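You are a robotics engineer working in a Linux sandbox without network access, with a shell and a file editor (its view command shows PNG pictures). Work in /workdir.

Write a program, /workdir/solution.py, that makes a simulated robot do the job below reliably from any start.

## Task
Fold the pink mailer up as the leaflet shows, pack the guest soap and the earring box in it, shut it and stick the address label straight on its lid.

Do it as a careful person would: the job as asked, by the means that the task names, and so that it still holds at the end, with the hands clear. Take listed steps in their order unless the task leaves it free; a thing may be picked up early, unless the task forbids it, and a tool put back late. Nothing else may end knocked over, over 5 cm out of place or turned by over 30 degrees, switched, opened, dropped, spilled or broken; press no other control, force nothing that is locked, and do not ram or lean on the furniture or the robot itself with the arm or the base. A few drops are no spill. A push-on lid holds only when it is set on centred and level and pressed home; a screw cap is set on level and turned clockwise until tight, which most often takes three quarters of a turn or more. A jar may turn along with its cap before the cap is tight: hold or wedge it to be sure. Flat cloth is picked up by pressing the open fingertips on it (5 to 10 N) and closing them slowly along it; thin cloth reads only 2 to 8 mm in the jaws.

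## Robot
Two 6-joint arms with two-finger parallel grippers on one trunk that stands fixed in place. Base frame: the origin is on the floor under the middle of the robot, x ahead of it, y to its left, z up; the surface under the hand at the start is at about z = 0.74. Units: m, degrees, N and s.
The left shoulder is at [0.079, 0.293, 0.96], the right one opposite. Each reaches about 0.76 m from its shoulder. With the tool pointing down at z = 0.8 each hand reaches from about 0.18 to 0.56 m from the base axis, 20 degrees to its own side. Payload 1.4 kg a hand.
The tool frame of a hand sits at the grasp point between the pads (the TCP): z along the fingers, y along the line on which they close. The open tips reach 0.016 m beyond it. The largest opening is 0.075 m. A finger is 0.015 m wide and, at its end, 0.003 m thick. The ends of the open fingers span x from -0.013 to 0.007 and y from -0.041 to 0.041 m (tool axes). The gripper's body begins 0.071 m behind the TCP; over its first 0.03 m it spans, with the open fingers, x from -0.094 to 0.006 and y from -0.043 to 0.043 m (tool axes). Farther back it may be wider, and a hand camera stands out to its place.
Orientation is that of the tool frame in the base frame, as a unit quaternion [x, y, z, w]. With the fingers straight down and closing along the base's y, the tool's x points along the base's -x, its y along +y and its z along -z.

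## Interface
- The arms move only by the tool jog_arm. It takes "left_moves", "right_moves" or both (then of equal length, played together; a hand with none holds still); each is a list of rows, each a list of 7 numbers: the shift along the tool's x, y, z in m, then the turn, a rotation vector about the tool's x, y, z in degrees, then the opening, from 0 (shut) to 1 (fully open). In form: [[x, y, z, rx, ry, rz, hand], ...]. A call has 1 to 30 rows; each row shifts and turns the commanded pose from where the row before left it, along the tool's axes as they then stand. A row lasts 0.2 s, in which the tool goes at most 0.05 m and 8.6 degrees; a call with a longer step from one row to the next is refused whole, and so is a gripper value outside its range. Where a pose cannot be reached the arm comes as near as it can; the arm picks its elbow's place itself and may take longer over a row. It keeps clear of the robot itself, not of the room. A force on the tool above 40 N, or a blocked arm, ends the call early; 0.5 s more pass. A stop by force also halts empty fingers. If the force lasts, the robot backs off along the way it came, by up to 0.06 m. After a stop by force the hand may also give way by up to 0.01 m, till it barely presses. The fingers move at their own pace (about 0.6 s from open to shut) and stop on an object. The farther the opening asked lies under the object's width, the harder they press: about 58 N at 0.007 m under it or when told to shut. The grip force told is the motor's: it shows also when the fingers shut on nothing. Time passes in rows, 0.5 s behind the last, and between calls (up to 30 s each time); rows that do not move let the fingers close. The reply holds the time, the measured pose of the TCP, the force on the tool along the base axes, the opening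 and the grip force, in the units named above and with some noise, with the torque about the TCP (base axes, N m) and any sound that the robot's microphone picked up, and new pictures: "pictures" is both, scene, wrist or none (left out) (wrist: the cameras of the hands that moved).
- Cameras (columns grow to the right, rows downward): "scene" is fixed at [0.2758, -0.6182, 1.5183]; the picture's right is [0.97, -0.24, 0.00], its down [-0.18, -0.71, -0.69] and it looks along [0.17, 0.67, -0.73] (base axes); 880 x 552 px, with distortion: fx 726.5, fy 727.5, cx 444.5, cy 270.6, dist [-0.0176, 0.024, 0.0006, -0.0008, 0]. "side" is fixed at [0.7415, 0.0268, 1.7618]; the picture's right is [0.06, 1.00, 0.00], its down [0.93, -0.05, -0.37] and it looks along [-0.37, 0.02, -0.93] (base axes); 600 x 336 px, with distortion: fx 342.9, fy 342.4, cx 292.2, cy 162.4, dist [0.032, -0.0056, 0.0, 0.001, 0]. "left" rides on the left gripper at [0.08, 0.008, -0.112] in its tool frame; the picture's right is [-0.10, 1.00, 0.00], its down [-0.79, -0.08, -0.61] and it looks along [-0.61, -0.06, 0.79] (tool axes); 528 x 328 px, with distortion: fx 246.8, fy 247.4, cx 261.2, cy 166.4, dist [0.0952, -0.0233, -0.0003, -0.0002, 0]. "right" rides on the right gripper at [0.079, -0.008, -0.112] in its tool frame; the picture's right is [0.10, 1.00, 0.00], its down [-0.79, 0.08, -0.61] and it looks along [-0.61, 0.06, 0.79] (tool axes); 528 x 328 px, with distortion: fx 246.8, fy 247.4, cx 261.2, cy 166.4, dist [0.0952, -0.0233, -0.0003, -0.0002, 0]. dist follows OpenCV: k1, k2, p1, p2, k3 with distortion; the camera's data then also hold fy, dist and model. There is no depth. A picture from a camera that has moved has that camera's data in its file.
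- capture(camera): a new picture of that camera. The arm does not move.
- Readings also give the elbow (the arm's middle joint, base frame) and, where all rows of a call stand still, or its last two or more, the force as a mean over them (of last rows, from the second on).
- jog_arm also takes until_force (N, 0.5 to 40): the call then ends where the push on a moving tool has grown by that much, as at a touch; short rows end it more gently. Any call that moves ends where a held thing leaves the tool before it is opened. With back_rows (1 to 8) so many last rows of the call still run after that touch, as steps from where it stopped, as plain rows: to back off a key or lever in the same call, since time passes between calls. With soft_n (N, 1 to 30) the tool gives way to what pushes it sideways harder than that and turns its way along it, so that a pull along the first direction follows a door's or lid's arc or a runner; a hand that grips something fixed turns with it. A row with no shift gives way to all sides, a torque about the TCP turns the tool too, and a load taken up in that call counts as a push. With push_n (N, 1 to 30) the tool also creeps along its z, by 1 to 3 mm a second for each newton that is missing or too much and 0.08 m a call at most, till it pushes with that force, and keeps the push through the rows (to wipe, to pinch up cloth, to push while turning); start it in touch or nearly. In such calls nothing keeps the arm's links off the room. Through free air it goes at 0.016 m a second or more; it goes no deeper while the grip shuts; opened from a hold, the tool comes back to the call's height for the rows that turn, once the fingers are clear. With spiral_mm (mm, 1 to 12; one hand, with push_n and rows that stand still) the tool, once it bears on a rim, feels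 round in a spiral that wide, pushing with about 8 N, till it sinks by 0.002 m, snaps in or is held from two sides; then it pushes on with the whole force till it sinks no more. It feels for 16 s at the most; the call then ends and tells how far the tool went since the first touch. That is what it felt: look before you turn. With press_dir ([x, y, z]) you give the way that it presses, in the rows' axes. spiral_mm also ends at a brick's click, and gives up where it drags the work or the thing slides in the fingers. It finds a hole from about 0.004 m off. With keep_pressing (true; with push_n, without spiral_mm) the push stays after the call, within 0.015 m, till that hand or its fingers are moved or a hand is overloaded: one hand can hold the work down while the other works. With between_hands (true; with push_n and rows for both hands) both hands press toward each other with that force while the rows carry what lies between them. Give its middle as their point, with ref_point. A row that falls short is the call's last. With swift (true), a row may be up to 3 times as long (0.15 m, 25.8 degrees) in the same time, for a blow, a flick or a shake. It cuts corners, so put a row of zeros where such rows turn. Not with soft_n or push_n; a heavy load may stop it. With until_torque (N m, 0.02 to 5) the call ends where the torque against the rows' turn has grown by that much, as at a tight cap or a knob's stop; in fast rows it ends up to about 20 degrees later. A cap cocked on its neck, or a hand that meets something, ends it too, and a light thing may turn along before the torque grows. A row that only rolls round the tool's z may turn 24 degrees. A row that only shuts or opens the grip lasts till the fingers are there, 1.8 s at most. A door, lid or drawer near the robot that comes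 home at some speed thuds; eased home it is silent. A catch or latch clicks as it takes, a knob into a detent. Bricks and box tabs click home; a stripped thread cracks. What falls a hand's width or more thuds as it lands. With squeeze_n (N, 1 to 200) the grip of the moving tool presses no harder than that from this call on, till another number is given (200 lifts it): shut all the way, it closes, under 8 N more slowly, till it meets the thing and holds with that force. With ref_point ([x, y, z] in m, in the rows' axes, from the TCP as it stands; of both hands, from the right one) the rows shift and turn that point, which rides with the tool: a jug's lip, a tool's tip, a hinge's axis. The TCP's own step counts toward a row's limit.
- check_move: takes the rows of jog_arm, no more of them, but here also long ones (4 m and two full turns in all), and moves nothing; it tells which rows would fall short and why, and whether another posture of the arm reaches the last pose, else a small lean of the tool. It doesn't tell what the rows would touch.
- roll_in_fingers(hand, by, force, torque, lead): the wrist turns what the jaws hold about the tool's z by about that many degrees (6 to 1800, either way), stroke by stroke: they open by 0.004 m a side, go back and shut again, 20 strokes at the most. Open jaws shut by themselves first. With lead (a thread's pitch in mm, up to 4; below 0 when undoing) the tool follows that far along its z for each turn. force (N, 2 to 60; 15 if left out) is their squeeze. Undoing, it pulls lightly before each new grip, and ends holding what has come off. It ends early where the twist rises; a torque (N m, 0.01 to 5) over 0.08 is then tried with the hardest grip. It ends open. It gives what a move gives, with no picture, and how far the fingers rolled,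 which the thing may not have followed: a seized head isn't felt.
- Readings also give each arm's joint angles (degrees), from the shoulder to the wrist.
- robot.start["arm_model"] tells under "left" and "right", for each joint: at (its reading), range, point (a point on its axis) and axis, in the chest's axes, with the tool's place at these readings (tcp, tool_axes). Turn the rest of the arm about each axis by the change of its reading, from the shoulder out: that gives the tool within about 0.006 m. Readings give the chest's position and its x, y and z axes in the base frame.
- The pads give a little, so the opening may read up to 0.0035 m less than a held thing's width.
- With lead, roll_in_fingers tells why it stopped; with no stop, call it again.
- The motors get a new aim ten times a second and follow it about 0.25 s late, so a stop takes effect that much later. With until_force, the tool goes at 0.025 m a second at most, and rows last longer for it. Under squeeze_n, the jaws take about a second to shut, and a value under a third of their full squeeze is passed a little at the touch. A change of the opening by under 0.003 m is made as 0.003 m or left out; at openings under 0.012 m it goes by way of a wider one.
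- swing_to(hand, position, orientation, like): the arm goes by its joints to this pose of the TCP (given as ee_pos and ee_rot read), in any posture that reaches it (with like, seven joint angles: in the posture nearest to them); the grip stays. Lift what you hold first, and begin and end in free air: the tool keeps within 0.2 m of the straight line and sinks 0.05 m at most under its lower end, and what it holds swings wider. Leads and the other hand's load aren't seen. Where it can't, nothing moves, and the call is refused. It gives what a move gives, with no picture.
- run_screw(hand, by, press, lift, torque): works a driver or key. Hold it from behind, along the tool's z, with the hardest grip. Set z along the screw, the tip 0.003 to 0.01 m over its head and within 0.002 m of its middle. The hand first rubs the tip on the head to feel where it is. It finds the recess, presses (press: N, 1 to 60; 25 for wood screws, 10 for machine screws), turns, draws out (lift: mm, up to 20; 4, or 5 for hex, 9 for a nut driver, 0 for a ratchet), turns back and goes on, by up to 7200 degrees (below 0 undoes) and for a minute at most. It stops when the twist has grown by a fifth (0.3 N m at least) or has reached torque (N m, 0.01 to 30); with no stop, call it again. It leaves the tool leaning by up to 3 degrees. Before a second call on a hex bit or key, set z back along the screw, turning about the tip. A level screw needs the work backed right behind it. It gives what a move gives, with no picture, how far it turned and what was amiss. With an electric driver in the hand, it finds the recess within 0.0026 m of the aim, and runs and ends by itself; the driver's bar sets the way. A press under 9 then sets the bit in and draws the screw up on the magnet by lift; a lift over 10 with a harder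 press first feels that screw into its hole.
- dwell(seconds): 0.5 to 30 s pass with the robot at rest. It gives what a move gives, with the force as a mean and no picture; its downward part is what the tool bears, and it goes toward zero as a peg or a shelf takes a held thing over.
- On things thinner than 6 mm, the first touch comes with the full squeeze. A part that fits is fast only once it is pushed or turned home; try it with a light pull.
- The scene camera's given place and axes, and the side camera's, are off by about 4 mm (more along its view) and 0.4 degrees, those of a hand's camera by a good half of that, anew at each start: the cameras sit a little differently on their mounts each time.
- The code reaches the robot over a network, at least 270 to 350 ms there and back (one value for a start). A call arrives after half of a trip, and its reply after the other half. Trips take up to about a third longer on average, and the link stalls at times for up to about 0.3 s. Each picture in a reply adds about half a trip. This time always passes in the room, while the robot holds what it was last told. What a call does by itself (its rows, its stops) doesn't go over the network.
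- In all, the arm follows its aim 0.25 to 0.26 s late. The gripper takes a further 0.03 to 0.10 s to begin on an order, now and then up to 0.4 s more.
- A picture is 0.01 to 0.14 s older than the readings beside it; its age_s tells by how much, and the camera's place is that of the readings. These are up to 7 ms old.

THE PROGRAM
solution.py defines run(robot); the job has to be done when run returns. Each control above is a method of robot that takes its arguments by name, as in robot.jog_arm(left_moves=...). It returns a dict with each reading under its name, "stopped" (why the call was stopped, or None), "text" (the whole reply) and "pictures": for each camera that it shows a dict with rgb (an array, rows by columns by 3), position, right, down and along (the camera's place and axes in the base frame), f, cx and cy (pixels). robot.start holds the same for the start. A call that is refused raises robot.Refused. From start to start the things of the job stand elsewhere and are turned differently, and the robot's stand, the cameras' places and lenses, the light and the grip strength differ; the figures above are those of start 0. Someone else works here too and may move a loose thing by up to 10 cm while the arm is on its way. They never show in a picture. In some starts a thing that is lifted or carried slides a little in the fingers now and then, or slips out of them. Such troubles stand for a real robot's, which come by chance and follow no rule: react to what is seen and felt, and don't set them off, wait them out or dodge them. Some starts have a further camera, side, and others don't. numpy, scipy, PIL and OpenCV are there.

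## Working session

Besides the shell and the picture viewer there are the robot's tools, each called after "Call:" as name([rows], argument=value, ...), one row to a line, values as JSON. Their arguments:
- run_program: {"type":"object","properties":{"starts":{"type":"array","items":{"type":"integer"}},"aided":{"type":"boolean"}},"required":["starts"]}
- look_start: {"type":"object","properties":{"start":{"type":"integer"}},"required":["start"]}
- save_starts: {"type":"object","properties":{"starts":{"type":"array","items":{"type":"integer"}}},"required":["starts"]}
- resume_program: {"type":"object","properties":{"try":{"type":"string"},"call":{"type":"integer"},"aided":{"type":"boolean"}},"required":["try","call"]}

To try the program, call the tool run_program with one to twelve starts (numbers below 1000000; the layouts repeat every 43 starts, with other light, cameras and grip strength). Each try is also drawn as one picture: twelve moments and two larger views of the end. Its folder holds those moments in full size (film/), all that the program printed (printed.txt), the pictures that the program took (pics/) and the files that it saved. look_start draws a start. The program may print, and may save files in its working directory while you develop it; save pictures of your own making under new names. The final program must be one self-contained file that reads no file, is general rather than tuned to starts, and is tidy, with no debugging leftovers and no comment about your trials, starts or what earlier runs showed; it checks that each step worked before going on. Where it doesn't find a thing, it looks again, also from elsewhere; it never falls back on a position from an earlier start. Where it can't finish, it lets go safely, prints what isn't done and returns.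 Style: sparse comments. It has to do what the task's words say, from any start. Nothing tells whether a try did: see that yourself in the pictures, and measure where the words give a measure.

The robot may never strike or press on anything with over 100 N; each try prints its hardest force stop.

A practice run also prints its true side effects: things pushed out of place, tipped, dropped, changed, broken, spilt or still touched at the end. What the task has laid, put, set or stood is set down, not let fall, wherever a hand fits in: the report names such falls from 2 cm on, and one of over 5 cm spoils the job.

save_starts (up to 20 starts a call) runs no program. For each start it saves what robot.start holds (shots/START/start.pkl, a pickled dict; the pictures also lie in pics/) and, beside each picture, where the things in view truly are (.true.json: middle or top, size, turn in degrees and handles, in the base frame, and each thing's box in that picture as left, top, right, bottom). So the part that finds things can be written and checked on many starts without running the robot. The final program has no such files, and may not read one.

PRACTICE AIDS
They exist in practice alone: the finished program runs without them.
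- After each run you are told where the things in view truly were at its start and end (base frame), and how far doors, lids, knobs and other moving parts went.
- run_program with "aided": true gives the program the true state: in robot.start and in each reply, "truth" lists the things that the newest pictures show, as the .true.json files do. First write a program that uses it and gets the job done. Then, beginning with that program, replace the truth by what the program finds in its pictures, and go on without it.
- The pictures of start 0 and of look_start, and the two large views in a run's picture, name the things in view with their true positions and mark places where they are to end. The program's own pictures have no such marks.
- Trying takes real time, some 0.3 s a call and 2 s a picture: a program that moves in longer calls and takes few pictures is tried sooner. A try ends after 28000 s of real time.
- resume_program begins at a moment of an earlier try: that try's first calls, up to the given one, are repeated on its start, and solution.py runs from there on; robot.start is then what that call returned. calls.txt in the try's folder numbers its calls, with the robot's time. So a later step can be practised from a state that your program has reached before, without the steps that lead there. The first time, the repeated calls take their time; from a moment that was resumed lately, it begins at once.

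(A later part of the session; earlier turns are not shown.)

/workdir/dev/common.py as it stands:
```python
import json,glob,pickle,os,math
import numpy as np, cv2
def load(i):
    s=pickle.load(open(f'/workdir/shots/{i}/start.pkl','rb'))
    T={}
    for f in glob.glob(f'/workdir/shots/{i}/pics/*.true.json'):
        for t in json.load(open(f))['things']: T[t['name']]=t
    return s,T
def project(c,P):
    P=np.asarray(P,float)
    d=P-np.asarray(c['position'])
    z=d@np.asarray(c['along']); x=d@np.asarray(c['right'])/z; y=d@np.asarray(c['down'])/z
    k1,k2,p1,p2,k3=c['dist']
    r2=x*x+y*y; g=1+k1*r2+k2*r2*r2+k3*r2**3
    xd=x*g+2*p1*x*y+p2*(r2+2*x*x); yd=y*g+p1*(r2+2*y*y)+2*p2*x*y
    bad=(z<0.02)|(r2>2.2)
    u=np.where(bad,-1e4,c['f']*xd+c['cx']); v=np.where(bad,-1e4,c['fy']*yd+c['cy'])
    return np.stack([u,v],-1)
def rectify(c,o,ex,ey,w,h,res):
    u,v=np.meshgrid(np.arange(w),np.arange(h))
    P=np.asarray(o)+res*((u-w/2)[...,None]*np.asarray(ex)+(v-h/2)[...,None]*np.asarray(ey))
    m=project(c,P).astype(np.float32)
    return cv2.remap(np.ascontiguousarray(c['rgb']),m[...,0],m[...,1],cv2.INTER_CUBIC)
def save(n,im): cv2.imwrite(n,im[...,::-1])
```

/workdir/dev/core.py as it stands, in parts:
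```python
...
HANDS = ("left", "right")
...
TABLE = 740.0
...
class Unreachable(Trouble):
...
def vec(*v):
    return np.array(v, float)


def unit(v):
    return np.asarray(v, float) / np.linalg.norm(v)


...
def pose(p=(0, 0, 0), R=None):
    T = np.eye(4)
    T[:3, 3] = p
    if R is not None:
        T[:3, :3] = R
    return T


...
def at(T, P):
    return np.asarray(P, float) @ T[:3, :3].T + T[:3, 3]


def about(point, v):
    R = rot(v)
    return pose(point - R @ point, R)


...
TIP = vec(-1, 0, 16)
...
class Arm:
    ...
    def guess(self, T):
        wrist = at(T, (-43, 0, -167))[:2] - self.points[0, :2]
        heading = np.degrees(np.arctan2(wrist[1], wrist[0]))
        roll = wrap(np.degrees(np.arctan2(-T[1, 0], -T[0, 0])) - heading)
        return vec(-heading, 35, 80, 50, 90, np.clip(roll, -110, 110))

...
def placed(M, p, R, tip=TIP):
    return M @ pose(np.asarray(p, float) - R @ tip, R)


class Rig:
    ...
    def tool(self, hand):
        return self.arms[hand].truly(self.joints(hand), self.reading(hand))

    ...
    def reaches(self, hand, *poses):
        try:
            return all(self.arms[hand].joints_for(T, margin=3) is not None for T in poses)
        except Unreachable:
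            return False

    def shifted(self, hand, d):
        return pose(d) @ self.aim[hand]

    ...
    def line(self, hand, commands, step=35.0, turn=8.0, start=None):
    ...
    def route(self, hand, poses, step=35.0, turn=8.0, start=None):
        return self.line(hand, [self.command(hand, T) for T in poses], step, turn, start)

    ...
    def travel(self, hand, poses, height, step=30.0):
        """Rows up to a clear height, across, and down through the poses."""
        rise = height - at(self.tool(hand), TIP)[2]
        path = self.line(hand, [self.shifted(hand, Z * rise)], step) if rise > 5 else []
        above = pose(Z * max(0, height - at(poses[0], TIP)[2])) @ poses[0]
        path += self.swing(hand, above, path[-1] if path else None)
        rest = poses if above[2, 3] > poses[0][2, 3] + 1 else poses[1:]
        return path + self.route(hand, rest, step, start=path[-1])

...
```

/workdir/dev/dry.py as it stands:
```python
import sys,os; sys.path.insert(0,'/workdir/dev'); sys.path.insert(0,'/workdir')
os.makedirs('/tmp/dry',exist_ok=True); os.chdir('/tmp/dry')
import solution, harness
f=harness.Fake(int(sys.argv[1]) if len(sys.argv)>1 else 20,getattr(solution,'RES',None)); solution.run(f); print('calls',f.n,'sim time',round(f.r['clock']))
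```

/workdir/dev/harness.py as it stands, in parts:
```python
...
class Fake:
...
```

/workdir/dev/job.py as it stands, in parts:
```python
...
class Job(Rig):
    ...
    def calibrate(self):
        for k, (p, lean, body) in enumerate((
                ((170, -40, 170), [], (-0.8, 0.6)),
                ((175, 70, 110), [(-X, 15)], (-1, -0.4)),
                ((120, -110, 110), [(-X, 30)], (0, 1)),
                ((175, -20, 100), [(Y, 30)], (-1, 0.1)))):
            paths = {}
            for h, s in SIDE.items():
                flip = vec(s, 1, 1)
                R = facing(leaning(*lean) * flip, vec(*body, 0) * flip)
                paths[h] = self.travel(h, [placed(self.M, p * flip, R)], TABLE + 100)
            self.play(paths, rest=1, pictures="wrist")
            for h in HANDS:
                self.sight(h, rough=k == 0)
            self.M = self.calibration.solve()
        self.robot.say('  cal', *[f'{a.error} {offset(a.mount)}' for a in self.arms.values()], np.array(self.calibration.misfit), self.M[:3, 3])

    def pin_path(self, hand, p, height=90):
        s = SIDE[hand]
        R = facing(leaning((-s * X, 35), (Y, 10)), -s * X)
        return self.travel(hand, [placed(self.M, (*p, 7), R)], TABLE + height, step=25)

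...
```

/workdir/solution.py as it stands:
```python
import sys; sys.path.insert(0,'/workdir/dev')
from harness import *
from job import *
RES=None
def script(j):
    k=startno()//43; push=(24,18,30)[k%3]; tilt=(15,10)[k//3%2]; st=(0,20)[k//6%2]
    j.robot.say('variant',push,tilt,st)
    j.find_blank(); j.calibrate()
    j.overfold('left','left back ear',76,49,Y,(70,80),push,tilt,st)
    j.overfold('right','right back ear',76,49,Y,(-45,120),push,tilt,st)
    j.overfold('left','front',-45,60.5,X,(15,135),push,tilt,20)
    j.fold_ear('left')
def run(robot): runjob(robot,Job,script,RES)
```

```bash
cd /workdir
python - <<'E'
s=open('dev/core.py').read()
s=s.replace('''    def shifted(self''','''    def eased(self, hand, T, most=40):
        """T, with the fingers leaning away from the shoulder as far as is needed to reach it."""
        tip = at(T, TIP)
        outward = unit((tip - self.arms[hand].points[0]) * (1, 1, 0))
        for lean in range(0, most + 1, 4):
            leant = about(tip, np.cross(outward, Z) * lean) @ T
            if self.reaches(hand, leant):
                return leant
        raise Unreachable("a place is out of reach")

    def shifted(self''')
s=s.replace('''        rise = height - at(self.tool(hand), TIP)[2]
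        path = self.line(hand, [self.shifted(hand, Z * rise)], step) if rise > 5 else []
        above = pose(Z * max(0, height - at(poses[0], TIP)[2])) @ poses[0]
''','''        rise = height - at(self.tool(hand), TIP)[2]
        path = self.route(hand, [self.eased(hand, pose(Z * rise) @ self.tool(hand))], step) if rise > 8 else []
        above = self.eased(hand, pose(Z * max(0, height - at(poses[0], TIP)[2])) @ poses[0])
''')
s=s.replace("rest = poses if above[2, 3] > poses[0][2, 3] + 1 else poses[1:]","rest = poses[1:] if np.allclose(above, poses[0]) else poses")
open('dev/core.py','w').write(s)
s=open('dev/job.py').read()
s=s.replace("self.travel(h, [placed(self.M, p * flip, R)], TABLE + 100)","self.travel(h, [self.eased(h, placed(self.M, p * flip, R))], TABLE + 100)").replace("(175, 70, 110)","(175, 40, 110)")
s=s.replace("[placed(self.M, (*p, 7), R)], TABLE + height","[self.eased(hand, placed(self.M, (*p, 7), R))], TABLE + height")
open('dev/job.py','w').write(s)
E
python dev/dry.py; grep -v sight /tmp/dry/log.txt | cut -c1-150 | tail -5
```

```text
calls 1 sim time 2
  File "/workdir/dev/core.py", line 490, in eased
    raise Unreachable("a place is out of reach")
core.Unreachable: a place is out of reach

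wall 0Traceback (most recent call last):
  File "/workdir/dev/harness.py", line 76, in runjob
    try: script(j)
         ~~~~~~^^^
  File "/workdir/solution.py", line 8, in script
    j.find_blank(); j.calibrate()
                    ~~~~~~~~~~~^^
  File "/workdir/dev/job.py", line 52, in calibrate
    paths[h] = self.travel(h, [self.eased(h, placed(self.M, p * flip, R))], TABLE + 100)
                               ~~~~~~~~~~^^^^^^^^^^^^^^^^^^^^^^^^^^^^^^^^
  File "/workdir/dev/core.py", line 490, in eased
    raise Unreachable("a place is out of reach")
core.Unreachable: a place is out of reach
```

```bash
cd /workdir; python - <<'E'
import sys; sys.path.insert(0,'/workdir/dev')
from harness import *
f=Fake(20)
for h in HANDS: a=f.arms[h]; print(a.limits.T,a.home,a.axes,a.points,sep='\n')
E
```

```text
[[-148.  -88.    2.  -88.    2. -118.]
 [ 173.  118.  175.   88.  178.  118.]]
[15.6 12.6 88.  79.  90.3 15.1]
[[ 0.   0.  -1. ]
 [ 0.3  1.   0. ]
 [ 0.3  1.   0. ]
 [ 0.3  1.   0. ]
 [ 1.  -0.3  0. ]
 [-0.  -0.   1. ]]
[[  60.   299.9  919.1]
 [  79.3  294.5  960. ]
 [ 134.5  279.  1217.7]
 [ 377.   211.2 1232. ]
 [ 415.7  200.4 1158.3]
 [ 378.   211.2 1122.7]]
[[-148.  -88.    2.  -88.    2. -118.]
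 [ 173.  118.  175.   88.  178.  118.]]
[44.3 17.4 89.9 72.3 90.3 43.7]
[[ 0.   0.   1. ]
 [-0.7  0.7  0. ]
 [-0.7  0.7  0. ]
 [-0.7  0.7  0. ]
 [-0.7 -0.7 -0. ]
 [ 0.   0.  -1. ]]
[[  60.  -300.1  919.1]
 [  74.3 -286.1  960. ]
 [ 130.8 -231.1 1212. ]
 [ 311.1  -55.4 1196.4]
 [ 339.8  -27.5 1122.6]
 [ 311.8  -55.  1087.1]]
```

```bash
cd /workdir; python - <<'E'
s=open('dev/core.py').read()
s=s.replace("        return vec(-heading, 35, 80, 50, 90, np.clip(roll, -110, 110))","        sense = np.sign(self.axes[0, 2])\n        return vec(sense * heading, 35, 80, 50, 90, -sense * np.clip(roll, -110, 110))")
open('dev/core.py','w').write(s)
E
python dev/dry.py; grep -v sight /tmp/dry/log.txt | cut -c1-150 | tail -5
```

```text
calls 12 sim time 34
  File "/workdir/dev/core.py", line 311, in solve
    raise Unreachable("a pose is out of reach")
core.Unreachable: a pose is out of reach

wall 1Traceback (most recent call last):
  File "/workdir/dev/harness.py", line 76, in runjob
    try: script(j)
         ~~~~~~^^^
  File "/workdir/solution.py", line 10, in script
    j.overfold('right','right back ear',76,49,Y,(-45,120),push,tilt,st)
    ~~~~~~~~~~^^^^^^^^^^^^^^^^^^^^^^^^^^^^^^^^^^^^^^^^^^^^^^^^^^^^^^^^^
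  File "/workdir/dev/job.py", line 73, in overfold
    paths = {hand: self.travel(hand, [spot(length + 7, 70)], TABLE + 90)}
                   ~~~~~~~~~~~^^^^^^^^^^^^^^^^^^^^^^^^^^^^^^^^^^^^^^^^^^
  File "/workdir/dev/core.py", line 573, in travel
    return path + self.route(hand, rest, step, start=path[-1])
                  ~~~~~~~~~~^^^^^^^^^^^^^^^^^^^^^^^^^^^^^^^^^^
  File "/workdir/dev/core.py", line 543, in route
    return self.line(hand, [self.command(hand, T) for T in poses], step, turn, start)
                            ~~~~~~~~~~~~^^^^^^^^^
  File "/workdir/dev/core.py", line 475, in command
    return arm.forward(arm.joints_for(T, self.joints(hand)))
                       ~~~~~~~~~~~~~~^^^^^^^^^^^^^^^^^^^^^^
  File "/workdir/dev/core.py", line 315, in joints_for
    q = self.solve(T, near) - self.error
        ~~~~~~~~~~^^^^^^^^^
  File "/workdir/dev/core.py", line 311, in solve
    raise Unreachable("a pose is out of reach")
core.Unreachable: a pose is out of reach
```

```bash
cd /workdir; sed -i 's/st=(0,20)/st=(20,30)/' solution.py; python dev/dry.py 2>&1 | tail -12
```

```text
call 18 clearance (47, 'body', 'body', 5)
call 19 clearance (47, 'body', 'body', 0)
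call 20 clearance (47, 'body', 'body', 0)
call 26 clearance (52, 'body', 'body', 5)
call 27 clearance (50, 'body', 'body', 2)
call 28 clearance (51, 'body', 'body', 0)
calls 33 sim time 90
```

Call:
run_program(starts=[20,63,106,149,192,235], aided=true)

```text
start 20: the program ran to its end; ended at 92 s after 33 calls; force stops 0; side effects: order mailer lid is still touched; picture: runs/018_start20/film.png
truly, at the start (base frame, m): pink mailer middle [0.438, 0.045, 0.741], turned -86.0 degrees; guest soap middle [0.679, 0.22, 0.749], turned 51.0 degrees; pink mailer inside top [0.442, 0.046, 0.743], turned -86.0 degrees; earring box middle [0.375, 0.306, 0.749], turned -77.0 degrees; address label middle [0.61, -0.24, 0.815], turned -64.0 degrees; pink mailer right front ear middle [0.365, -0.073, 0.741], turned to -0.0 degrees (shut 90.0, open 0.0); pink mailer front wall middle [0.356, 0.04, 0.741], turned to 0.0 degrees (shut 90.0, open 0.0); pink mailer left front ear middle [0.349, 0.152, 0.741], turned to -0.0 degrees (shut 90.0, open 0.0); pink mailer left inner wall middle [0.424, 0.236, 0.741], turned to -0.0 degrees (shut 90.0, open 0.0); pink mailer left wall top middle [0.426, 0.203, 0.741], turned to -0.0 degrees (shut 90.0, open 0.0); pink mailer left outer wall middle [0.429, 0.169, 0.741], turned to -0.0 degrees (shut 90.0, open 0.0); pink mailer right outer wall middle [0.446, -0.078, 0.741], turned to -0.0 degrees (shut 90.0, open 0.0); pink mailer right wall top middle [0.449, -0.112, 0.741], turned to -0.0 degrees (shut 90.0, open 0.0); pink mailer right inner wall middle [0.451, -0.145, 0.741], turned to -0.0 degrees (shut 90.0, open 0.0); pink mailer left back ear middle [0.51, 0.163, 0.741], turned to 0.0 degrees (shut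 90.0, open 0.0); pink mailer right back ear middle [0.526, -0.061, 0.741], turned to 0.0 degrees (shut 90.0, open 0.0)
truly, at the end (base frame, m): pink mailer middle [0.443, 0.065, 0.742], turned -79.0 degrees; guest soap middle [0.681, 0.227, 0.749], turned 55.0 degrees; pink mailer inside top [0.447, 0.066, 0.743], turned -79.0 degrees; earring box middle [0.375, 0.306, 0.749], turned -77.0 degrees; address label middle [0.61, -0.24, 0.815], turned -64.0 degrees; pink mailer lid middle [0.603, 0.095, 0.741], turned to 0.0 degrees (shut 90.0, open 0.0); pink mailer right lid wing middle [0.622, -0.008, 0.742], turned to 0.1 degrees (shut 90.0, open 0.0); pink mailer back wall middle [0.524, 0.08, 0.741], turned to -0.0 degrees (shut 90.0, open 0.0); pink mailer right back ear middle [0.543, -0.031, 0.742], turned to 0.1 degrees (shut 90.0, open 0.0); pink mailer tuck flap middle [0.678, 0.109, 0.742], turned to 0.1 degrees (shut 90.0, open 0.0); pink mailer left outer wall middle [0.42, 0.187, 0.742], turned to 0.1 degrees (shut 90.0, open 0.0); pink mailer left wall top middle [0.414, 0.22, 0.742], turned to -0.0 degrees (shut 90.0, open 0.0); pink mailer left front ear middle [0.343, 0.161, 0.742], turned to -0.0 degrees (shut 90.0, open 0.0); pink mailer left inner wall middle [0.408, 0.253, 0.742], turned to -0.0 degrees (shut 90.0, open 0.0); pink mailer right outer wall middle [0.466, -0.057, 0.742], turned to 0.0 degrees (shut 90.0, open 0.0); pink mailer left lid wing middle [0.584, 0.197, 0.742], turned to 0.0 degrees (shut 90.0, open 0.0)
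truly, parts that move: pink mailer right front ear turns from 90 (shut) to 0 (open) degrees: -0 at the start, -0 to -0 on the way, -0 at the end; pink mailer front wall turns from 90 (shut) to 0 (open) degrees: 0 at the start, 0 to 0 on the way, -0 at the end; pink mailer left front ear turns from 90 (shut) to 0 (open) degrees: -0 at the start, -0 to 0.1 on the way, -0 at the end; pink mailer left inner wall turns from 90 (shut) to 0 (open) degrees: -0 at the start, -0 to -0 on the way, -0 at the end; pink mailer left wall top turns from 90 (shut) to 0 (open) degrees: -0 at the start, -0 to -0 on the way, -0 at the end; pink mailer left outer wall turns from 90 (shut) to 0 (open) degrees: -0 at the start, -0 to 0.1 on the way, 0.1 at the end; pink mailer right outer wall turns from 90 (shut) to 0 (open) degrees: -0 at the start, -0 to -0 on the way, 0 at the end; pink mailer right wall top turns from 90 (shut) to 0 (open) degrees: -0 at the start, -0 to -0 on the way, -0 at the end

start 63: the program ran to its end; ended at 91 s after 33 calls; force stops 0; side effects: order mailer lid is still touched; picture: runs/018_start63/film.png
truly, at the start (base frame, m): pink mailer middle [0.438, 0.045, 0.741], turned -86.0 degrees; guest soap middle [0.679, 0.219, 0.749], turned 51.0 degrees; pink mailer inside top [0.442, 0.046, 0.743], turned -86.0 degrees; earring box middle [0.375, 0.306, 0.749], turned -77.0 degrees; address label middle [0.61, -0.24, 0.815], turned -64.0 degrees; pink mailer left front ear middle [0.349, 0.152, 0.741], turned to -0.0 degrees (shut 90.0, open 0.0); pink mailer left outer wall middle [0.429, 0.169, 0.741], turned to -0.0 degrees (shut 90.0, open 0.0); pink mailer left wall top middle [0.426, 0.203, 0.741], turned to -0.0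 degrees (shut 90.0, open 0.0); pink mailer left inner wall middle [0.424, 0.236, 0.741], turned to -0.0 degrees (shut 90.0, open 0.0); pink mailer front wall middle [0.356, 0.039, 0.741], turned to 0.0 degrees (shut 90.0, open 0.0); pink mailer left back ear middle [0.51, 0.163, 0.741], turned to 0.0 degrees (shut 90.0, open 0.0); pink mailer right front ear middle [0.365, -0.073, 0.741], turned to -0.0 degrees (shut 90.0, open 0.0); pink mailer back wall middle [0.52, 0.051, 0.741], turned to -0.0 degrees (shut 90.0, open 0.0); pink mailer right outer wall middle [0.446, -0.078, 0.741], turned to -0.0 degrees (shut 90.0, open 0.0); pink mailer right wall top middle [0.449, -0.112, 0.741], turned to -0.0 degrees (shut 90.0, open 0.0); pink mailer left lid wing middle [0.592, 0.161, 0.741], turned to 0.0 degrees (shut 90.0, open 0.0)
truly, at the end (base frame, m): pink mailer middle [0.456, 0.061, 0.742], turned -80.0 degrees; guest soap middle [0.679, 0.22, 0.749], turned 51.0 degrees; pink mailer inside top [0.459, 0.061, 0.743], turned -80.0 degrees; earring box middle [0.375, 0.306, 0.749], turned -77.0 degrees; address label middle [0.61, -0.24, 0.815], turned -64.0 degrees; pink mailer back wall middle [0.536, 0.075, 0.741], turned to -0.0 degrees (shut 90.0, open 0.0); pink mailer lid middle [0.615, 0.09, 0.741], turned to 0.1 degrees (shut 90.0, open 0.0); pink mailer right back ear middle [0.555, -0.036, 0.742], turned to 1.0 degrees (shut 90.0, open 0.0); pink mailer right lid wing middle [0.634, -0.013, 0.742], turned to 0.1 degrees (shut 90.0, open 0.0); pink mailer left front ear middle [0.356, 0.157, 0.742], turned to 0.0 degrees (shut 90.0, open 0.0); pink mailer left wall top middle [0.427, 0.216, 0.742], turned to 0.0 degrees (shut 90.0, open 0.0); pink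 mailer left outer wall middle [0.433, 0.183, 0.742], turned to 0.1 degrees (shut 90.0, open 0.0); pink mailer right outer wall middle [0.478, -0.061, 0.742], turned to 0.0 degrees (shut 90.0, open 0.0); pink mailer tuck flap middle [0.691, 0.103, 0.742], turned to 0.0 degrees (shut 90.0, open 0.0); pink mailer left inner wall middle [0.422, 0.248, 0.742], turned to 0.0 degrees (shut 90.0, open 0.0); pink mailer right wall top middle [0.484, -0.095, 0.742], turned to -0.0 degrees (shut 90.0, open 0.0)
truly, parts that move: pink mailer left front ear turns from 90 (shut) to 0 (open) degrees: -0 at the start, -0 to -0 on the way, 0 at the end; pink mailer left outer wall turns from 90 (shut) to 0 (open) degrees: -0 at the start, -0 to 0.1 on the way, 0.1 at the end; pink mailer left wall top turns from 90 (shut) to 0 (open) degrees: -0 at the start, -0 to -0 on the way, 0 at the end; pink mailer left inner wall turns from 90 (shut) to 0 (open) degrees: -0 at the start, -0 to -0 on the way, 0 at the end; pink mailer front wall turns from 90 (shut) to 0 (open) degrees: 0 at the start, 0 to 0 on the way, -0 at the end; pink mailer left back ear turns from 90 (shut) to 0 (open) degrees: 0 at the start, 0 to 41 on the way, 15.5 at the end; pink mailer right front ear turns from 90 (shut) to 0 (open) degrees: -0 at the start, -0 to -0 on the way, -0 at the end; pink mailer back wall turns from 90 (shut) to 0 (open) degrees: -0 at the start, -0.1 to -0 on the way, -0 at the end

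start 106: the program ran to its end; ended at 90 s after 33 calls; force stops 0; side effects: order mailer lid is still touched; picture: runs/018_start106/film.png
truly, at the start (base frame, m): pink mailer middle [0.438, 0.045, 0.741], turned -86.0 degrees; guest soap middle [0.679, 0.219, 0.749], turned 51.0 degrees; pink mailer inside top [0.442, 0.046, 0.743], turned -86.0 degrees; earring box middle [0.375, 0.306, 0.749], turned -77.0 degrees; address label middle [0.61, -0.24, 0.815], turned -64.0 degrees; pink mailer left front ear middle [0.349, 0.152, 0.741], turned to -0.0 degrees (shut 90.0, open 0.0); pink mailer left wall top middle [0.426, 0.203, 0.741], turned to -0.0 degrees (shut 90.0, open 0.0); pink mailer left inner wall middle [0.424, 0.236, 0.741], turned to -0.0 degrees (shut 90.0, open 0.0); pink mailer left outer wall middle [0.429, 0.169, 0.741], turned to -0.0 degrees (shut 90.0, open 0.0); pink mailer front wall middle [0.356, 0.039, 0.741], turned to 0.0 degrees (shut 90.0, open 0.0); pink mailer left back ear middle [0.51, 0.163, 0.741], turned to 0.0 degrees (shut 90.0, open 0.0); pink mailer right front ear middle [0.365, -0.073, 0.741], turned to -0.0 degrees (shut 90.0, open 0.0); pink mailer back wall middle [0.52, 0.051, 0.741], turned to -0.0 degrees (shut 90.0, open 0.0); pink mailer left lid wing middle [0.592, 0.161, 0.741], turned to 0.0 degrees (shut 90.0, open 0.0); pink mailer right outer wall middle [0.446, -0.078, 0.741], turned to -0.0 degrees (shut 90.0, open 0.0); pink mailer right wall top middle [0.449, -0.112, 0.741], turned to -0.0 degrees (shut 90.0, open 0.0)
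truly, at the end (base frame, m): pink mailer middle [0.446, 0.068, 0.742], turned -81.0 degrees; guest soap middle [0.679, 0.223, 0.749], turned 50.0 degrees; pink mailer inside top [0.45, 0.068, 0.743], turned -81.0 degrees; earring box middle [0.375, 0.306, 0.749], turned -77.0 degrees; address label middle [0.61, -0.24, 0.815], turned -64.0 degrees; pink mailer back wall middle [0.528, 0.08, 0.741], turned to -0.0 degrees (shut 90.0, open 0.0); pink mailer lid middle [0.607, 0.093, 0.741], turned to 0.0 degrees (shut 90.0, open 0.0); pink mailer right lid wing middle [0.623, -0.01, 0.742], turned to 0.1 degrees (shut 90.0, open 0.0); pink mailer right back ear middle [0.543, -0.031, 0.742], turned to 0.1 degrees (shut 90.0, open 0.0); pink mailer tuck flap middle [0.683, 0.104, 0.742], turned to 0.0 degrees (shut 90.0, open 0.0); pink mailer left front ear middle [0.349, 0.166, 0.742], turned to 0.1 degrees (shut 90.0, open 0.0); pink mailer left outer wall middle [0.427, 0.19, 0.742], turned to 0.0 degrees (shut 90.0, open 0.0); pink mailer right outer wall middle [0.465, -0.055, 0.742], turned to -0.0 degrees (shut 90.0, open 0.0); pink mailer left wall top middle [0.422, 0.224, 0.742], turned to -0.0 degrees (shut 90.0, open 0.0); pink mailer left inner wall middle [0.417, 0.256, 0.742], turned to -0.0 degrees (shut 90.0, open 0.0); pink mailer left lid wing middle [0.591, 0.196, 0.742], turned to 0.1 degrees (shut 90.0, open 0.0)
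truly, parts that move: pink mailer left front ear turns from 90 (shut) to 0 (open) degrees: -0 at the start, -0 to 0.1 on the way, 0.1 at the end; pink mailer left wall top turns from 90 (shut) to 0 (open) degrees: -0 at the start, -0 to -0 on the way, -0 at the end; pink mailer left inner wall turns from 90 (shut) to 0 (open) degrees: -0 at the start, -0 to -0 on the way, -0 at the end; pink mailer left outer wall turns from 90 (shut) to 0 (open) degrees: -0 at the start, -0 to 0.1 on the way, 0 at the end; pink mailer front wall turns from 90 (shut) to 0 (open) degrees: 0 at the start, -0.1 to 0 on the way, -0.1 at the end; pink mailer left back ear turns from 90 (shut) to 0 (open) degrees: 0 at the start, 0 to 36.9 on the way, 8.4 at the end; pink mailer right front ear turns from 90 (shut) to 0 (open) degrees: -0 at the start, -0 to -0 on the way, -0 at the end; pink mailer back wall turns from 90 (shut) to 0 (open) degrees: -0 at the start, -0 to -0 on the way, -0 at the end

start 149: the program ran to its end; ended at 89 s after 33 calls; force stops 0; side effects: none; picture: runs/018_start149/film.png
truly, at the start (base frame, m): pink mailer middle [0.438, 0.045, 0.741], turned -86.0 degrees; guest soap middle [0.679, 0.219, 0.749], turned 51.0 degrees; pink mailer inside top [0.442, 0.046, 0.743], turned -86.0 degrees; earring box middle [0.375, 0.306, 0.749], turned -77.0 degrees; address label middle [0.61, -0.24, 0.815], turned -64.0 degrees; pink mailer left front ear middle [0.349, 0.152, 0.741], turned to -0.0 degrees (shut 90.0, open 0.0); pink mailer left wall top middle [0.426, 0.203, 0.741], turned to -0.0 degrees (shut 90.0, open 0.0); pink mailer left inner wall middle [0.424, 0.236, 0.741], turned to -0.0 degrees (shut 90.0, open 0.0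); pink mailer left outer wall middle [0.429, 0.169, 0.741], turned to -0.0 degrees (shut 90.0, open 0.0); pink mailer right front ear middle [0.365, -0.073, 0.741], turned to -0.0 degrees (shut 90.0, open 0.0); pink mailer front wall middle [0.356, 0.039, 0.741], turned to 0.0 degrees (shut 90.0, open 0.0); pink mailer left back ear middle [0.51, 0.163, 0.741], turned to 0.0 degrees (shut 90.0, open 0.0); pink mailer right outer wall middle [0.446, -0.078, 0.741], turned to -0.0 degrees (shut 90.0, open 0.0); pink mailer right wall top middle [0.449, -0.112, 0.741], turned to -0.0 degrees (shut 90.0, open 0.0); pink mailer right inner wall middle [0.451, -0.145, 0.741], turned to -0.0 degrees (shut 90.0, open 0.0); pink mailer back wall middle [0.52, 0.051, 0.741], turned to -0.0 degrees (shut 90.0, open 0.0)
truly, at the end (base frame, m): pink mailer middle [0.442, 0.05, 0.742], turned -83.0 degrees; guest soap middle [0.679, 0.219, 0.749], turned 51.0 degrees; pink mailer inside top [0.446, 0.05, 0.743], turned -83.0 degrees; earring box middle [0.375, 0.306, 0.749], turned -77.0 degrees; address label middle [0.61, -0.24, 0.815], turned -64.0 degrees; pink mailer lid middle [0.604, 0.069, 0.742], turned to 0.0 degrees (shut 90.0, open 0.0); pink mailer back wall middle [0.524, 0.059, 0.742], turned to -0.0 degrees (shut 90.0, open 0.0); pink mailer right lid wing middle [0.616, -0.035, 0.742], turned to 0.1 degrees (shut 90.0, open 0.0); pink mailer right back ear middle [0.535, -0.053, 0.742], turned to 0.2 degrees (shut 90.0, open 0.0); pink mailer left wall top middle [0.424, 0.207, 0.742], turned to 0.1 degrees (shut 90.0, open 0.0); pink mailer left front ear middle [0.349, 0.152, 0.742], turned to 0.0 degrees (shut 90.0, open 0.0); pink mailer left outer wall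 middle [0.428, 0.173, 0.742], turned to -0.0 degrees (shut 90.0, open 0.0); pink mailer left inner wall middle [0.42, 0.239, 0.742], turned to 0.1 degrees (shut 90.0, open 0.0); pink mailer tuck flap middle [0.68, 0.077, 0.742], turned to 0.0 degrees (shut 90.0, open 0.0); pink mailer right outer wall middle [0.456, -0.073, 0.742], turned to 0.0 degrees (shut 90.0, open 0.0); pink mailer left lid wing middle [0.591, 0.172, 0.742], turned to -0.0 degrees (shut 90.0, open 0.0)
truly, parts that move: pink mailer left front ear turns from 90 (shut) to 0 (open) degrees: -0 at the start, -0 to 0.1 on the way, 0 at the end; pink mailer left wall top turns from 90 (shut) to 0 (open) degrees: -0 at the start, -0 to 0.1 on the way, 0.1 at the end; pink mailer left inner wall turns from 90 (shut) to 0 (open) degrees: -0 at the start, -0 to 0.1 on the way, 0.1 at the end; pink mailer left outer wall turns from 90 (shut) to 0 (open) degrees: -0 at the start, -0 to 0.1 on the way, -0 at the end; pink mailer right front ear turns from 90 (shut) to 0 (open) degrees: -0 at the start, -0 to -0 on the way, -0 at the end; pink mailer front wall turns from 90 (shut) to 0 (open) degrees: 0 at the start, 0 to 0 on the way, 0 at the end; pink mailer left back ear turns from 90 (shut) to 0 (open) degrees: 0 at the start, 0 to 43.1 on the way, 9.2 at the end; pink mailer right outer wall turns from 90 (shut) to 0 (open) degrees: -0 at the start, -0 to -0 on the way, 0 at the end

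start 192: the program ran to its end; ended at 89 s after 33 calls; force stops 0; side effects: order mailer lid is still touched; picture: runs/018_start192/film.png
truly, at the start (base frame, m): pink mailer middle [0.438, 0.045, 0.741], turned -86.0 degrees; guest soap middle [0.679, 0.219, 0.749], turned 51.0 degrees; pink mailer inside top [0.442, 0.046, 0.743], turned -86.0 degrees; earring box middle [0.375, 0.306, 0.749], turned -77.0 degrees; address label middle [0.61, -0.24, 0.815], turned -64.0 degrees; pink mailer left front ear middle [0.349, 0.152, 0.741], turned to -0.0 degrees (shut 90.0, open 0.0); pink mailer left wall top middle [0.426, 0.203, 0.741], turned to -0.0 degrees (shut 90.0, open 0.0); pink mailer left inner wall middle [0.424, 0.236, 0.741], turned to -0.0 degrees (shut 90.0, open 0.0); pink mailer left outer wall middle [0.429, 0.169, 0.741], turned to -0.0 degrees (shut 90.0, open 0.0); pink mailer right front ear middle [0.365, -0.073, 0.741], turned to -0.0 degrees (shut 90.0, open 0.0); pink mailer front wall middle [0.356, 0.039, 0.741], turned to 0.0 degrees (shut 90.0, open 0.0); pink mailer left back ear middle [0.51, 0.163, 0.741], turned to 0.0 degrees (shut 90.0, open 0.0); pink mailer right outer wall middle [0.446, -0.078, 0.741], turned to -0.0 degrees (shut 90.0, open 0.0); pink mailer right wall top middle [0.449, -0.112, 0.741], turned to -0.0 degrees (shut 90.0, open 0.0); pink mailer right inner wall middle [0.451, -0.145, 0.741], turned to -0.0 degrees (shut 90.0, open 0.0); pink mailer back wall middle [0.52, 0.051, 0.741], turned to -0.0 degrees (shut 90.0, open 0.0)
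truly, at the end (base frame, m): pink mailer middle [0.448, 0.06, 0.742], turned -80.0 degrees; guest soap middle [0.679, 0.22, 0.749], turned 51.0 degrees; pink mailer inside top [0.452, 0.06, 0.743], turned -80.0 degrees; earring box middle [0.375, 0.306, 0.749], turned -77.0 degrees; address label middle [0.61, -0.24, 0.815], turned -64.0 degrees; pink mailer back wall middle [0.529, 0.074, 0.741], turned to -0.0 degrees (shut 90.0, open 0.0); pink mailer lid middle [0.608, 0.088, 0.741], turned to 0.0 degrees (shut 90.0, open 0.0); pink mailer right lid wing middle [0.626, -0.014, 0.742], turned to 0.3 degrees (shut 90.0, open 0.0); pink mailer right back ear middle [0.547, -0.037, 0.742], turned to 0.2 degrees (shut 90.0, open 0.0); pink mailer tuck flap middle [0.683, 0.102, 0.742], turned to 0.0 degrees (shut 90.0, open 0.0); pink mailer left wall top middle [0.42, 0.215, 0.742], turned to 0.0 degrees (shut 90.0, open 0.0); pink mailer left outer wall middle [0.426, 0.182, 0.742], turned to 0.0 degrees (shut 90.0, open 0.0); pink mailer left front ear middle [0.349, 0.156, 0.742], turned to 0.0 degrees (shut 90.0, open 0.0); pink mailer right outer wall middle [0.47, -0.062, 0.742], turned to 0.0 degrees (shut 90.0, open 0.0); pink mailer left inner wall middle [0.414, 0.247, 0.742], turned to 0.0 degrees (shut 90.0, open 0.0); pink mailer left lid wing middle [0.589, 0.191, 0.742], turned to 0.9 degrees (shut 90.0, open 0.0)
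truly, parts that move: pink mailer left front ear turns from 90 (shut) to 0 (open) degrees: -0 at the start, -0 to -0 on the way, 0 at the end; pink mailer left wall top turns from 90 (shut) to 0 (open) degrees: -0 at the start, -0 to -0 on the way, 0 at the end; pink mailer left inner wall turns from 90 (shut) to 0 (open) degrees: -0 at the start, -0 to -0 on the way, 0 at the end; pink mailer left outer wall turns from 90 (shut) to 0 (open) degrees: -0 at the start, -0 to -0 on the way, 0 at the end; pink mailer right front ear turns from 90 (shut) to 0 (open) degrees: -0 at the start, -0 to -0 on the way, -0 at the end; pink mailer front wall turns from 90 (shut) to 0 (open) degrees: 0 at the start, 0 to 0 on the way, 0 at the end; pink mailer left back ear turns from 90 (shut) to 0 (open) degrees: 0 at the start, 0 to 45.8 on the way, 18.6 at the end; pink mailer right outer wall turns from 90 (shut) to 0 (open) degrees: -0 at the start, -0 to -0 on the way, 0 at the end

start 235: the program ran to its end; ended at 93 s after 33 calls; force stops 0; side effects: order mailer lid is still touched; picture: runs/018_start235/film.png
truly, at the start (base frame, m): pink mailer middle [0.438, 0.045, 0.741], turned -86.0 degrees; guest soap middle [0.679, 0.219, 0.749], turned 51.0 degrees; pink mailer inside top [0.442, 0.046, 0.743], turned -86.0 degrees; earring box middle [0.375, 0.306, 0.749], turned -77.0 degrees; address label middle [0.61, -0.24, 0.815], turned -64.0 degrees; pink mailer right front ear middle [0.365, -0.073, 0.741], turned to -0.0 degrees (shut 90.0, open 0.0); pink mailer left front ear middle [0.349, 0.152, 0.741], turned to -0.0 degrees (shut 90.0, open 0.0); pink mailer left wall top middle [0.426, 0.203, 0.741], turned to -0.0 degrees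 (shut 90.0, open 0.0); pink mailer left inner wall middle [0.424, 0.236, 0.741], turned to -0.0 degrees (shut 90.0, open 0.0); pink mailer left outer wall middle [0.429, 0.169, 0.741], turned to -0.0 degrees (shut 90.0, open 0.0); pink mailer front wall middle [0.356, 0.039, 0.741], turned to 0.0 degrees (shut 90.0, open 0.0); pink mailer right outer wall middle [0.446, -0.078, 0.741], turned to -0.0 degrees (shut 90.0, open 0.0); pink mailer right wall top middle [0.449, -0.112, 0.741], turned to -0.0 degrees (shut 90.0, open 0.0); pink mailer right inner wall middle [0.451, -0.145, 0.741], turned to -0.0 degrees (shut 90.0, open 0.0); pink mailer left back ear middle [0.51, 0.163, 0.741], turned to 0.0 degrees (shut 90.0, open 0.0); pink mailer right back ear middle [0.526, -0.061, 0.741], turned to 0.0 degrees (shut 90.0, open 0.0)
truly, at the end (base frame, m): pink mailer middle [0.452, 0.07, 0.742], turned -81.0 degrees; guest soap middle [0.679, 0.224, 0.749], turned 50.0 degrees; pink mailer inside top [0.456, 0.07, 0.743], turned -81.0 degrees; earring box middle [0.375, 0.306, 0.749], turned -77.0 degrees; address label middle [0.61, -0.24, 0.815], turned -64.0 degrees; pink mailer right lid wing middle [0.629, -0.008, 0.742], turned to 0.1 degrees (shut 90.0, open 0.0); pink mailer lid middle [0.613, 0.095, 0.741], turned to 0.0 degrees (shut 90.0, open 0.0); pink mailer back wall middle [0.533, 0.082, 0.741], turned to -0.0 degrees (shut 90.0, open 0.0); pink mailer right back ear middle [0.549, -0.029, 0.742], turned to 1.3 degrees (shut 90.0, open 0.0); pink mailer left front ear middle [0.355, 0.168, 0.742], turned to 0.1 degrees (shut 90.0, open 0.0); pink mailer left outer wall middle [0.433, 0.192, 0.742], turned to -0.0 degrees (shut 90.0, open 0.0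); pink mailer tuck flap middle [0.688, 0.107, 0.742], turned to 0.1 degrees (shut 90.0, open 0.0); pink mailer left wall top middle [0.428, 0.226, 0.742], turned to -0.0 degrees (shut 90.0, open 0.0); pink mailer left inner wall middle [0.423, 0.258, 0.742], turned to 0.0 degrees (shut 90.0, open 0.0); pink mailer right outer wall middle [0.471, -0.053, 0.742], turned to 0.0 degrees (shut 90.0, open 0.0); pink mailer left lid wing middle [0.596, 0.198, 0.742], turned to 0.2 degrees (shut 90.0, open 0.0)
truly, parts that move: pink mailer right front ear turns from 90 (shut) to 0 (open) degrees: -0 at the start, -0 to -0 on the way, -0 at the end; pink mailer left front ear turns from 90 (shut) to 0 (open) degrees: -0 at the start, -0 to 0.1 on the way, 0.1 at the end; pink mailer left wall top turns from 90 (shut) to 0 (open) degrees: -0 at the start, -0 to -0 on the way, -0 at the end; pink mailer left inner wall turns from 90 (shut) to 0 (open) degrees: -0 at the start, -0 to -0 on the way, 0 at the end; pink mailer left outer wall turns from 90 (shut) to 0 (open) degrees: -0 at the start, -0 to -0 on the way, -0 at the end; pink mailer front wall turns from 90 (shut) to 0 (open) degrees: 0 at the start, 0 to 0 on the way, 0 at the end; pink mailer right outer wall turns from 90 (shut) to 0 (open) degrees: -0 at the start, -0 to -0 on the way, 0 at the end; pink mailer right wall top turns from 90 (shut) to 0 (open) degrees: -0 at the start, -0 to -0 on the way, -0 at the end
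```

```bash
cd /workdir; ls runs; tail -qn1 runs/01[89]*/log.txt; cut -c1-200 runs/018_start20/log.txt
```

```text
004_start20
005_start1
006_start20
006_start4
007_start20
008_start20
009_start20
010_start20
011_start20
012_start20
013_start20
014_start20
015_start20
016_start20
017_start20
018_start106
018_start149
018_start192
018_start20
018_start235
018_start63
wall 531
wall 453
wall 503
wall 520
wall 567
wall 528
variant 24 15 20
1 2s calibrate:53 l[-171.7  -39.2  174.1] F[-1 -1  3] w75.0 r[167.4 -39.5 171.8] F[ 3 -4 -2] w75.0 M(5,5,-0) 
  sight left 182 [10.9 19.8  7.   1.9 -0.5  2.5]
  sight right 250 [17.9  2.1 -7.3 -1.8 -2.9 -1.6]
2 6s calibrate:53 l[-175.7   38.1  112.5] F[0 0 2] w75.0 r[176.9  39.3 112.9] F[ 0 -1  2] w75.0 M(4,-1,-1) 
  sight left 274 [-3.7  2.2 -2.1  1.1  0.1  0.2]
  sight right 281 [ 0.2  1.8  1.1 -0.2  0.3  0.2]
3 10s calibrate:53 l[-121.5 -110.6  108.8] F[0 4 0] w75.0 r[ 122.3 -111.6  107.7] F[ 0  4 -1] w75.0 M(3,2,-1) 
  sight left 243 [ 0.  -2.   0.2  0.3  0.1  0.4]
  sight right 233 [-2.6 -2.5 -0.9  0.4  0.1 -0.4]
4 14s calibrate:53 l[-174.7  -21.9  100.3] F[0 0 2] w75.0 r[174.5 -23.3  99.4] F[-1  0  1] w75.0 M(5,-0,-1) 
  sight left 225 [2.4 1.  1.9 0.6 0.3 0.1]
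  sight right 198 [-0.1  0.5 -1.2  0.3 -0.4 -0. ]
  cal [-1.1  0.3 -0.1  2.4  0.  -2.2] [-1.5 -2.5  0.3 -0.1 -0.   0.1] [ 0.8 -1.2  1.6 -2.6 -1.6 -1.9] [-0.8 -0.9 -1.5 -0.3 -0.1 -0.1] [3.7 2.5 5.3 6.8 5.3 9.4 3.4 1. ] [434.3  52.7 740.3]
5 18s overfold:76 l[-129.8   75.5   77.5] F[0 0 3] w35.9 r[68.9 80.4  9. ] F[ 1 -1  4] w0.0 M(6,5,-1) 
6 20s press:578 r[63.3 83.7  6.1] F[ 7 -7 20] w0.0 M(3,10,-1) 
7 21s overfold:79 l[-129.9   74.1   14.2] F[0 0 3] w35.9 M(3,10,-1) 
  sight left 138 [-6.2 10.3 -2.1  0.3 -0.3  1.1]
8 23s overfold:83 l[-125.    68.9    7.6] F[1 4 3] w35.9 M(7,1,-2)  STOP row 5 (left hand): the force on the tool changed by as much as w
9 28s overfold:90 l[-103.7   68.4   33.8] F[-11  -2   7] w36.7 M(6,1,-2) LBE=38
10 30s overfold:91 l[-100.7   64.9    5.9] F[-17  -5   7] w37.0 M(19,4,1) LBE=4
11 32s overfold:92 l[-106.1   65.2    5.9] F[-1  2  4] w37.2 M(19,4,1) LBE=4 STOP row 4 (left hand): the force on the tool changed by as much as w
12 35s overfold:93 l[-144.5   67.6   80.2] F[ 0  0 -3] w35.9 M(19,4,1) LBE=16
13 40s overfold:76 l[-109.3  103.2    6.7] F[1 0 1] w0.0 r[123.4  75.9  64.5] F[0 1 2] w35.9 M(16,0,0) LBE=9
14 42s press:578 l[-108.9  104.7   -1.4] F[-2 -6 25] w0.0 M(16,0,0) LBE=11
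15 43s overfold:79 r[126.2  72.    7.9] F[ 3 -4 14] w35.9 M(16,0,0) LBE=11
  sight right 123 [ 6.   1.8 -0.6 -0.   0.1  1.5]
16 45s overfold:83 r[120.   67.2  10.1] F[1 0 5] w35.9 M(11,-1,-1) LBE=11 STOP row 4 (right hand): the force on the tool changed by as much as 
17 50s overfold:90 r[66.8 75.9 37.5] F[ 3 -9  1] w35.9 M(-5,-2,-1) LBE=11
18 52s overfold:91 r[38.2 70.2 14.5] F[ 3 -8  4] w35.9 M(-6,-1,-1) LBE=11
19 54s overfold:92 r[38.2 70.1 14.4] F[-1  6  5] w35.9 M(-6,-1,-1) LBE=11 STOP row 4 (right hand): the force on the tool changed by as much as 
20 57s overfold:93 r[101.7  76.3  66.6] F[ 0 -1 -2] w35.9 M(-6,-1,-0) LBE=11
21 61s overfold:76 l[ -82.9 -113.8   65.4] F[1 0 1] w35.9 r[ 10.9 132.2   8.5] F[ 2 -5  3] w0.0 M(-5,-7,2) 
22 63s press:578 r[  5.3 139.2   7.8] F[ 6 -7 20] w0.0 M(-9,-2,3) 
23 65s overfold:79 l[-101.1 -115.2    6.4] F[-1 -1  2] w35.9 M(-9,-2,3) 
  sight left 76 [-18.7  -6.5   0.    0.3  -0.2   4.6]
24 67s overfold:83 l[ -92.  -102.2    5. ] F[-2 -2  7] w35.9 M(6,4,-1)  STOP row 3 (left hand): the force on the tool changed by as much as w
25 72s overfold:90 l[-69.2 -25.8  62.7] F[-3 -3  1] w35.9 M(4,7,-1) LBE=9
26 74s overfold:91 l[-80.4  11.5  35.1] F[-1 -2  2] w35.9 M(4,7,-1) LBE=9
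27 76s overfold:92 l[-84.9  12.7  17.1] F[-1 -1  2] w35.9 M(4,7,-1) LBE=9
28 80s overfold:93 l[-58.4 -58.4  95.5] F[ 0  1 -2] w35.9 M(4,7,-1) 
29 82s fold_ear:101 l[-159.2  -87.2   70.7] F[ 1 -1  0] w35.9 M(4,7,-1) 
30 86s fold_ear:102 l[-100.   -43.6   53.5] F[-3 -2  1] w35.9 M(4,7,-1) LBE=9
31 87s fold_ear:103 l[-100.2  -43.2   52.8] F[-1  1  1] w4.0 M(4,7,-1) LBE=9
32 89s fold_ear:104 l[-99.7 -41.   53.4] F[-2 -2  1] w35.9 M(4,7,-1) LBE=9
33 92s fold_ear:105 l[-130.4  -28.7  117.8] F[ 0  1 -2] w35.9 M(4,7,-1) 
wall 520
```

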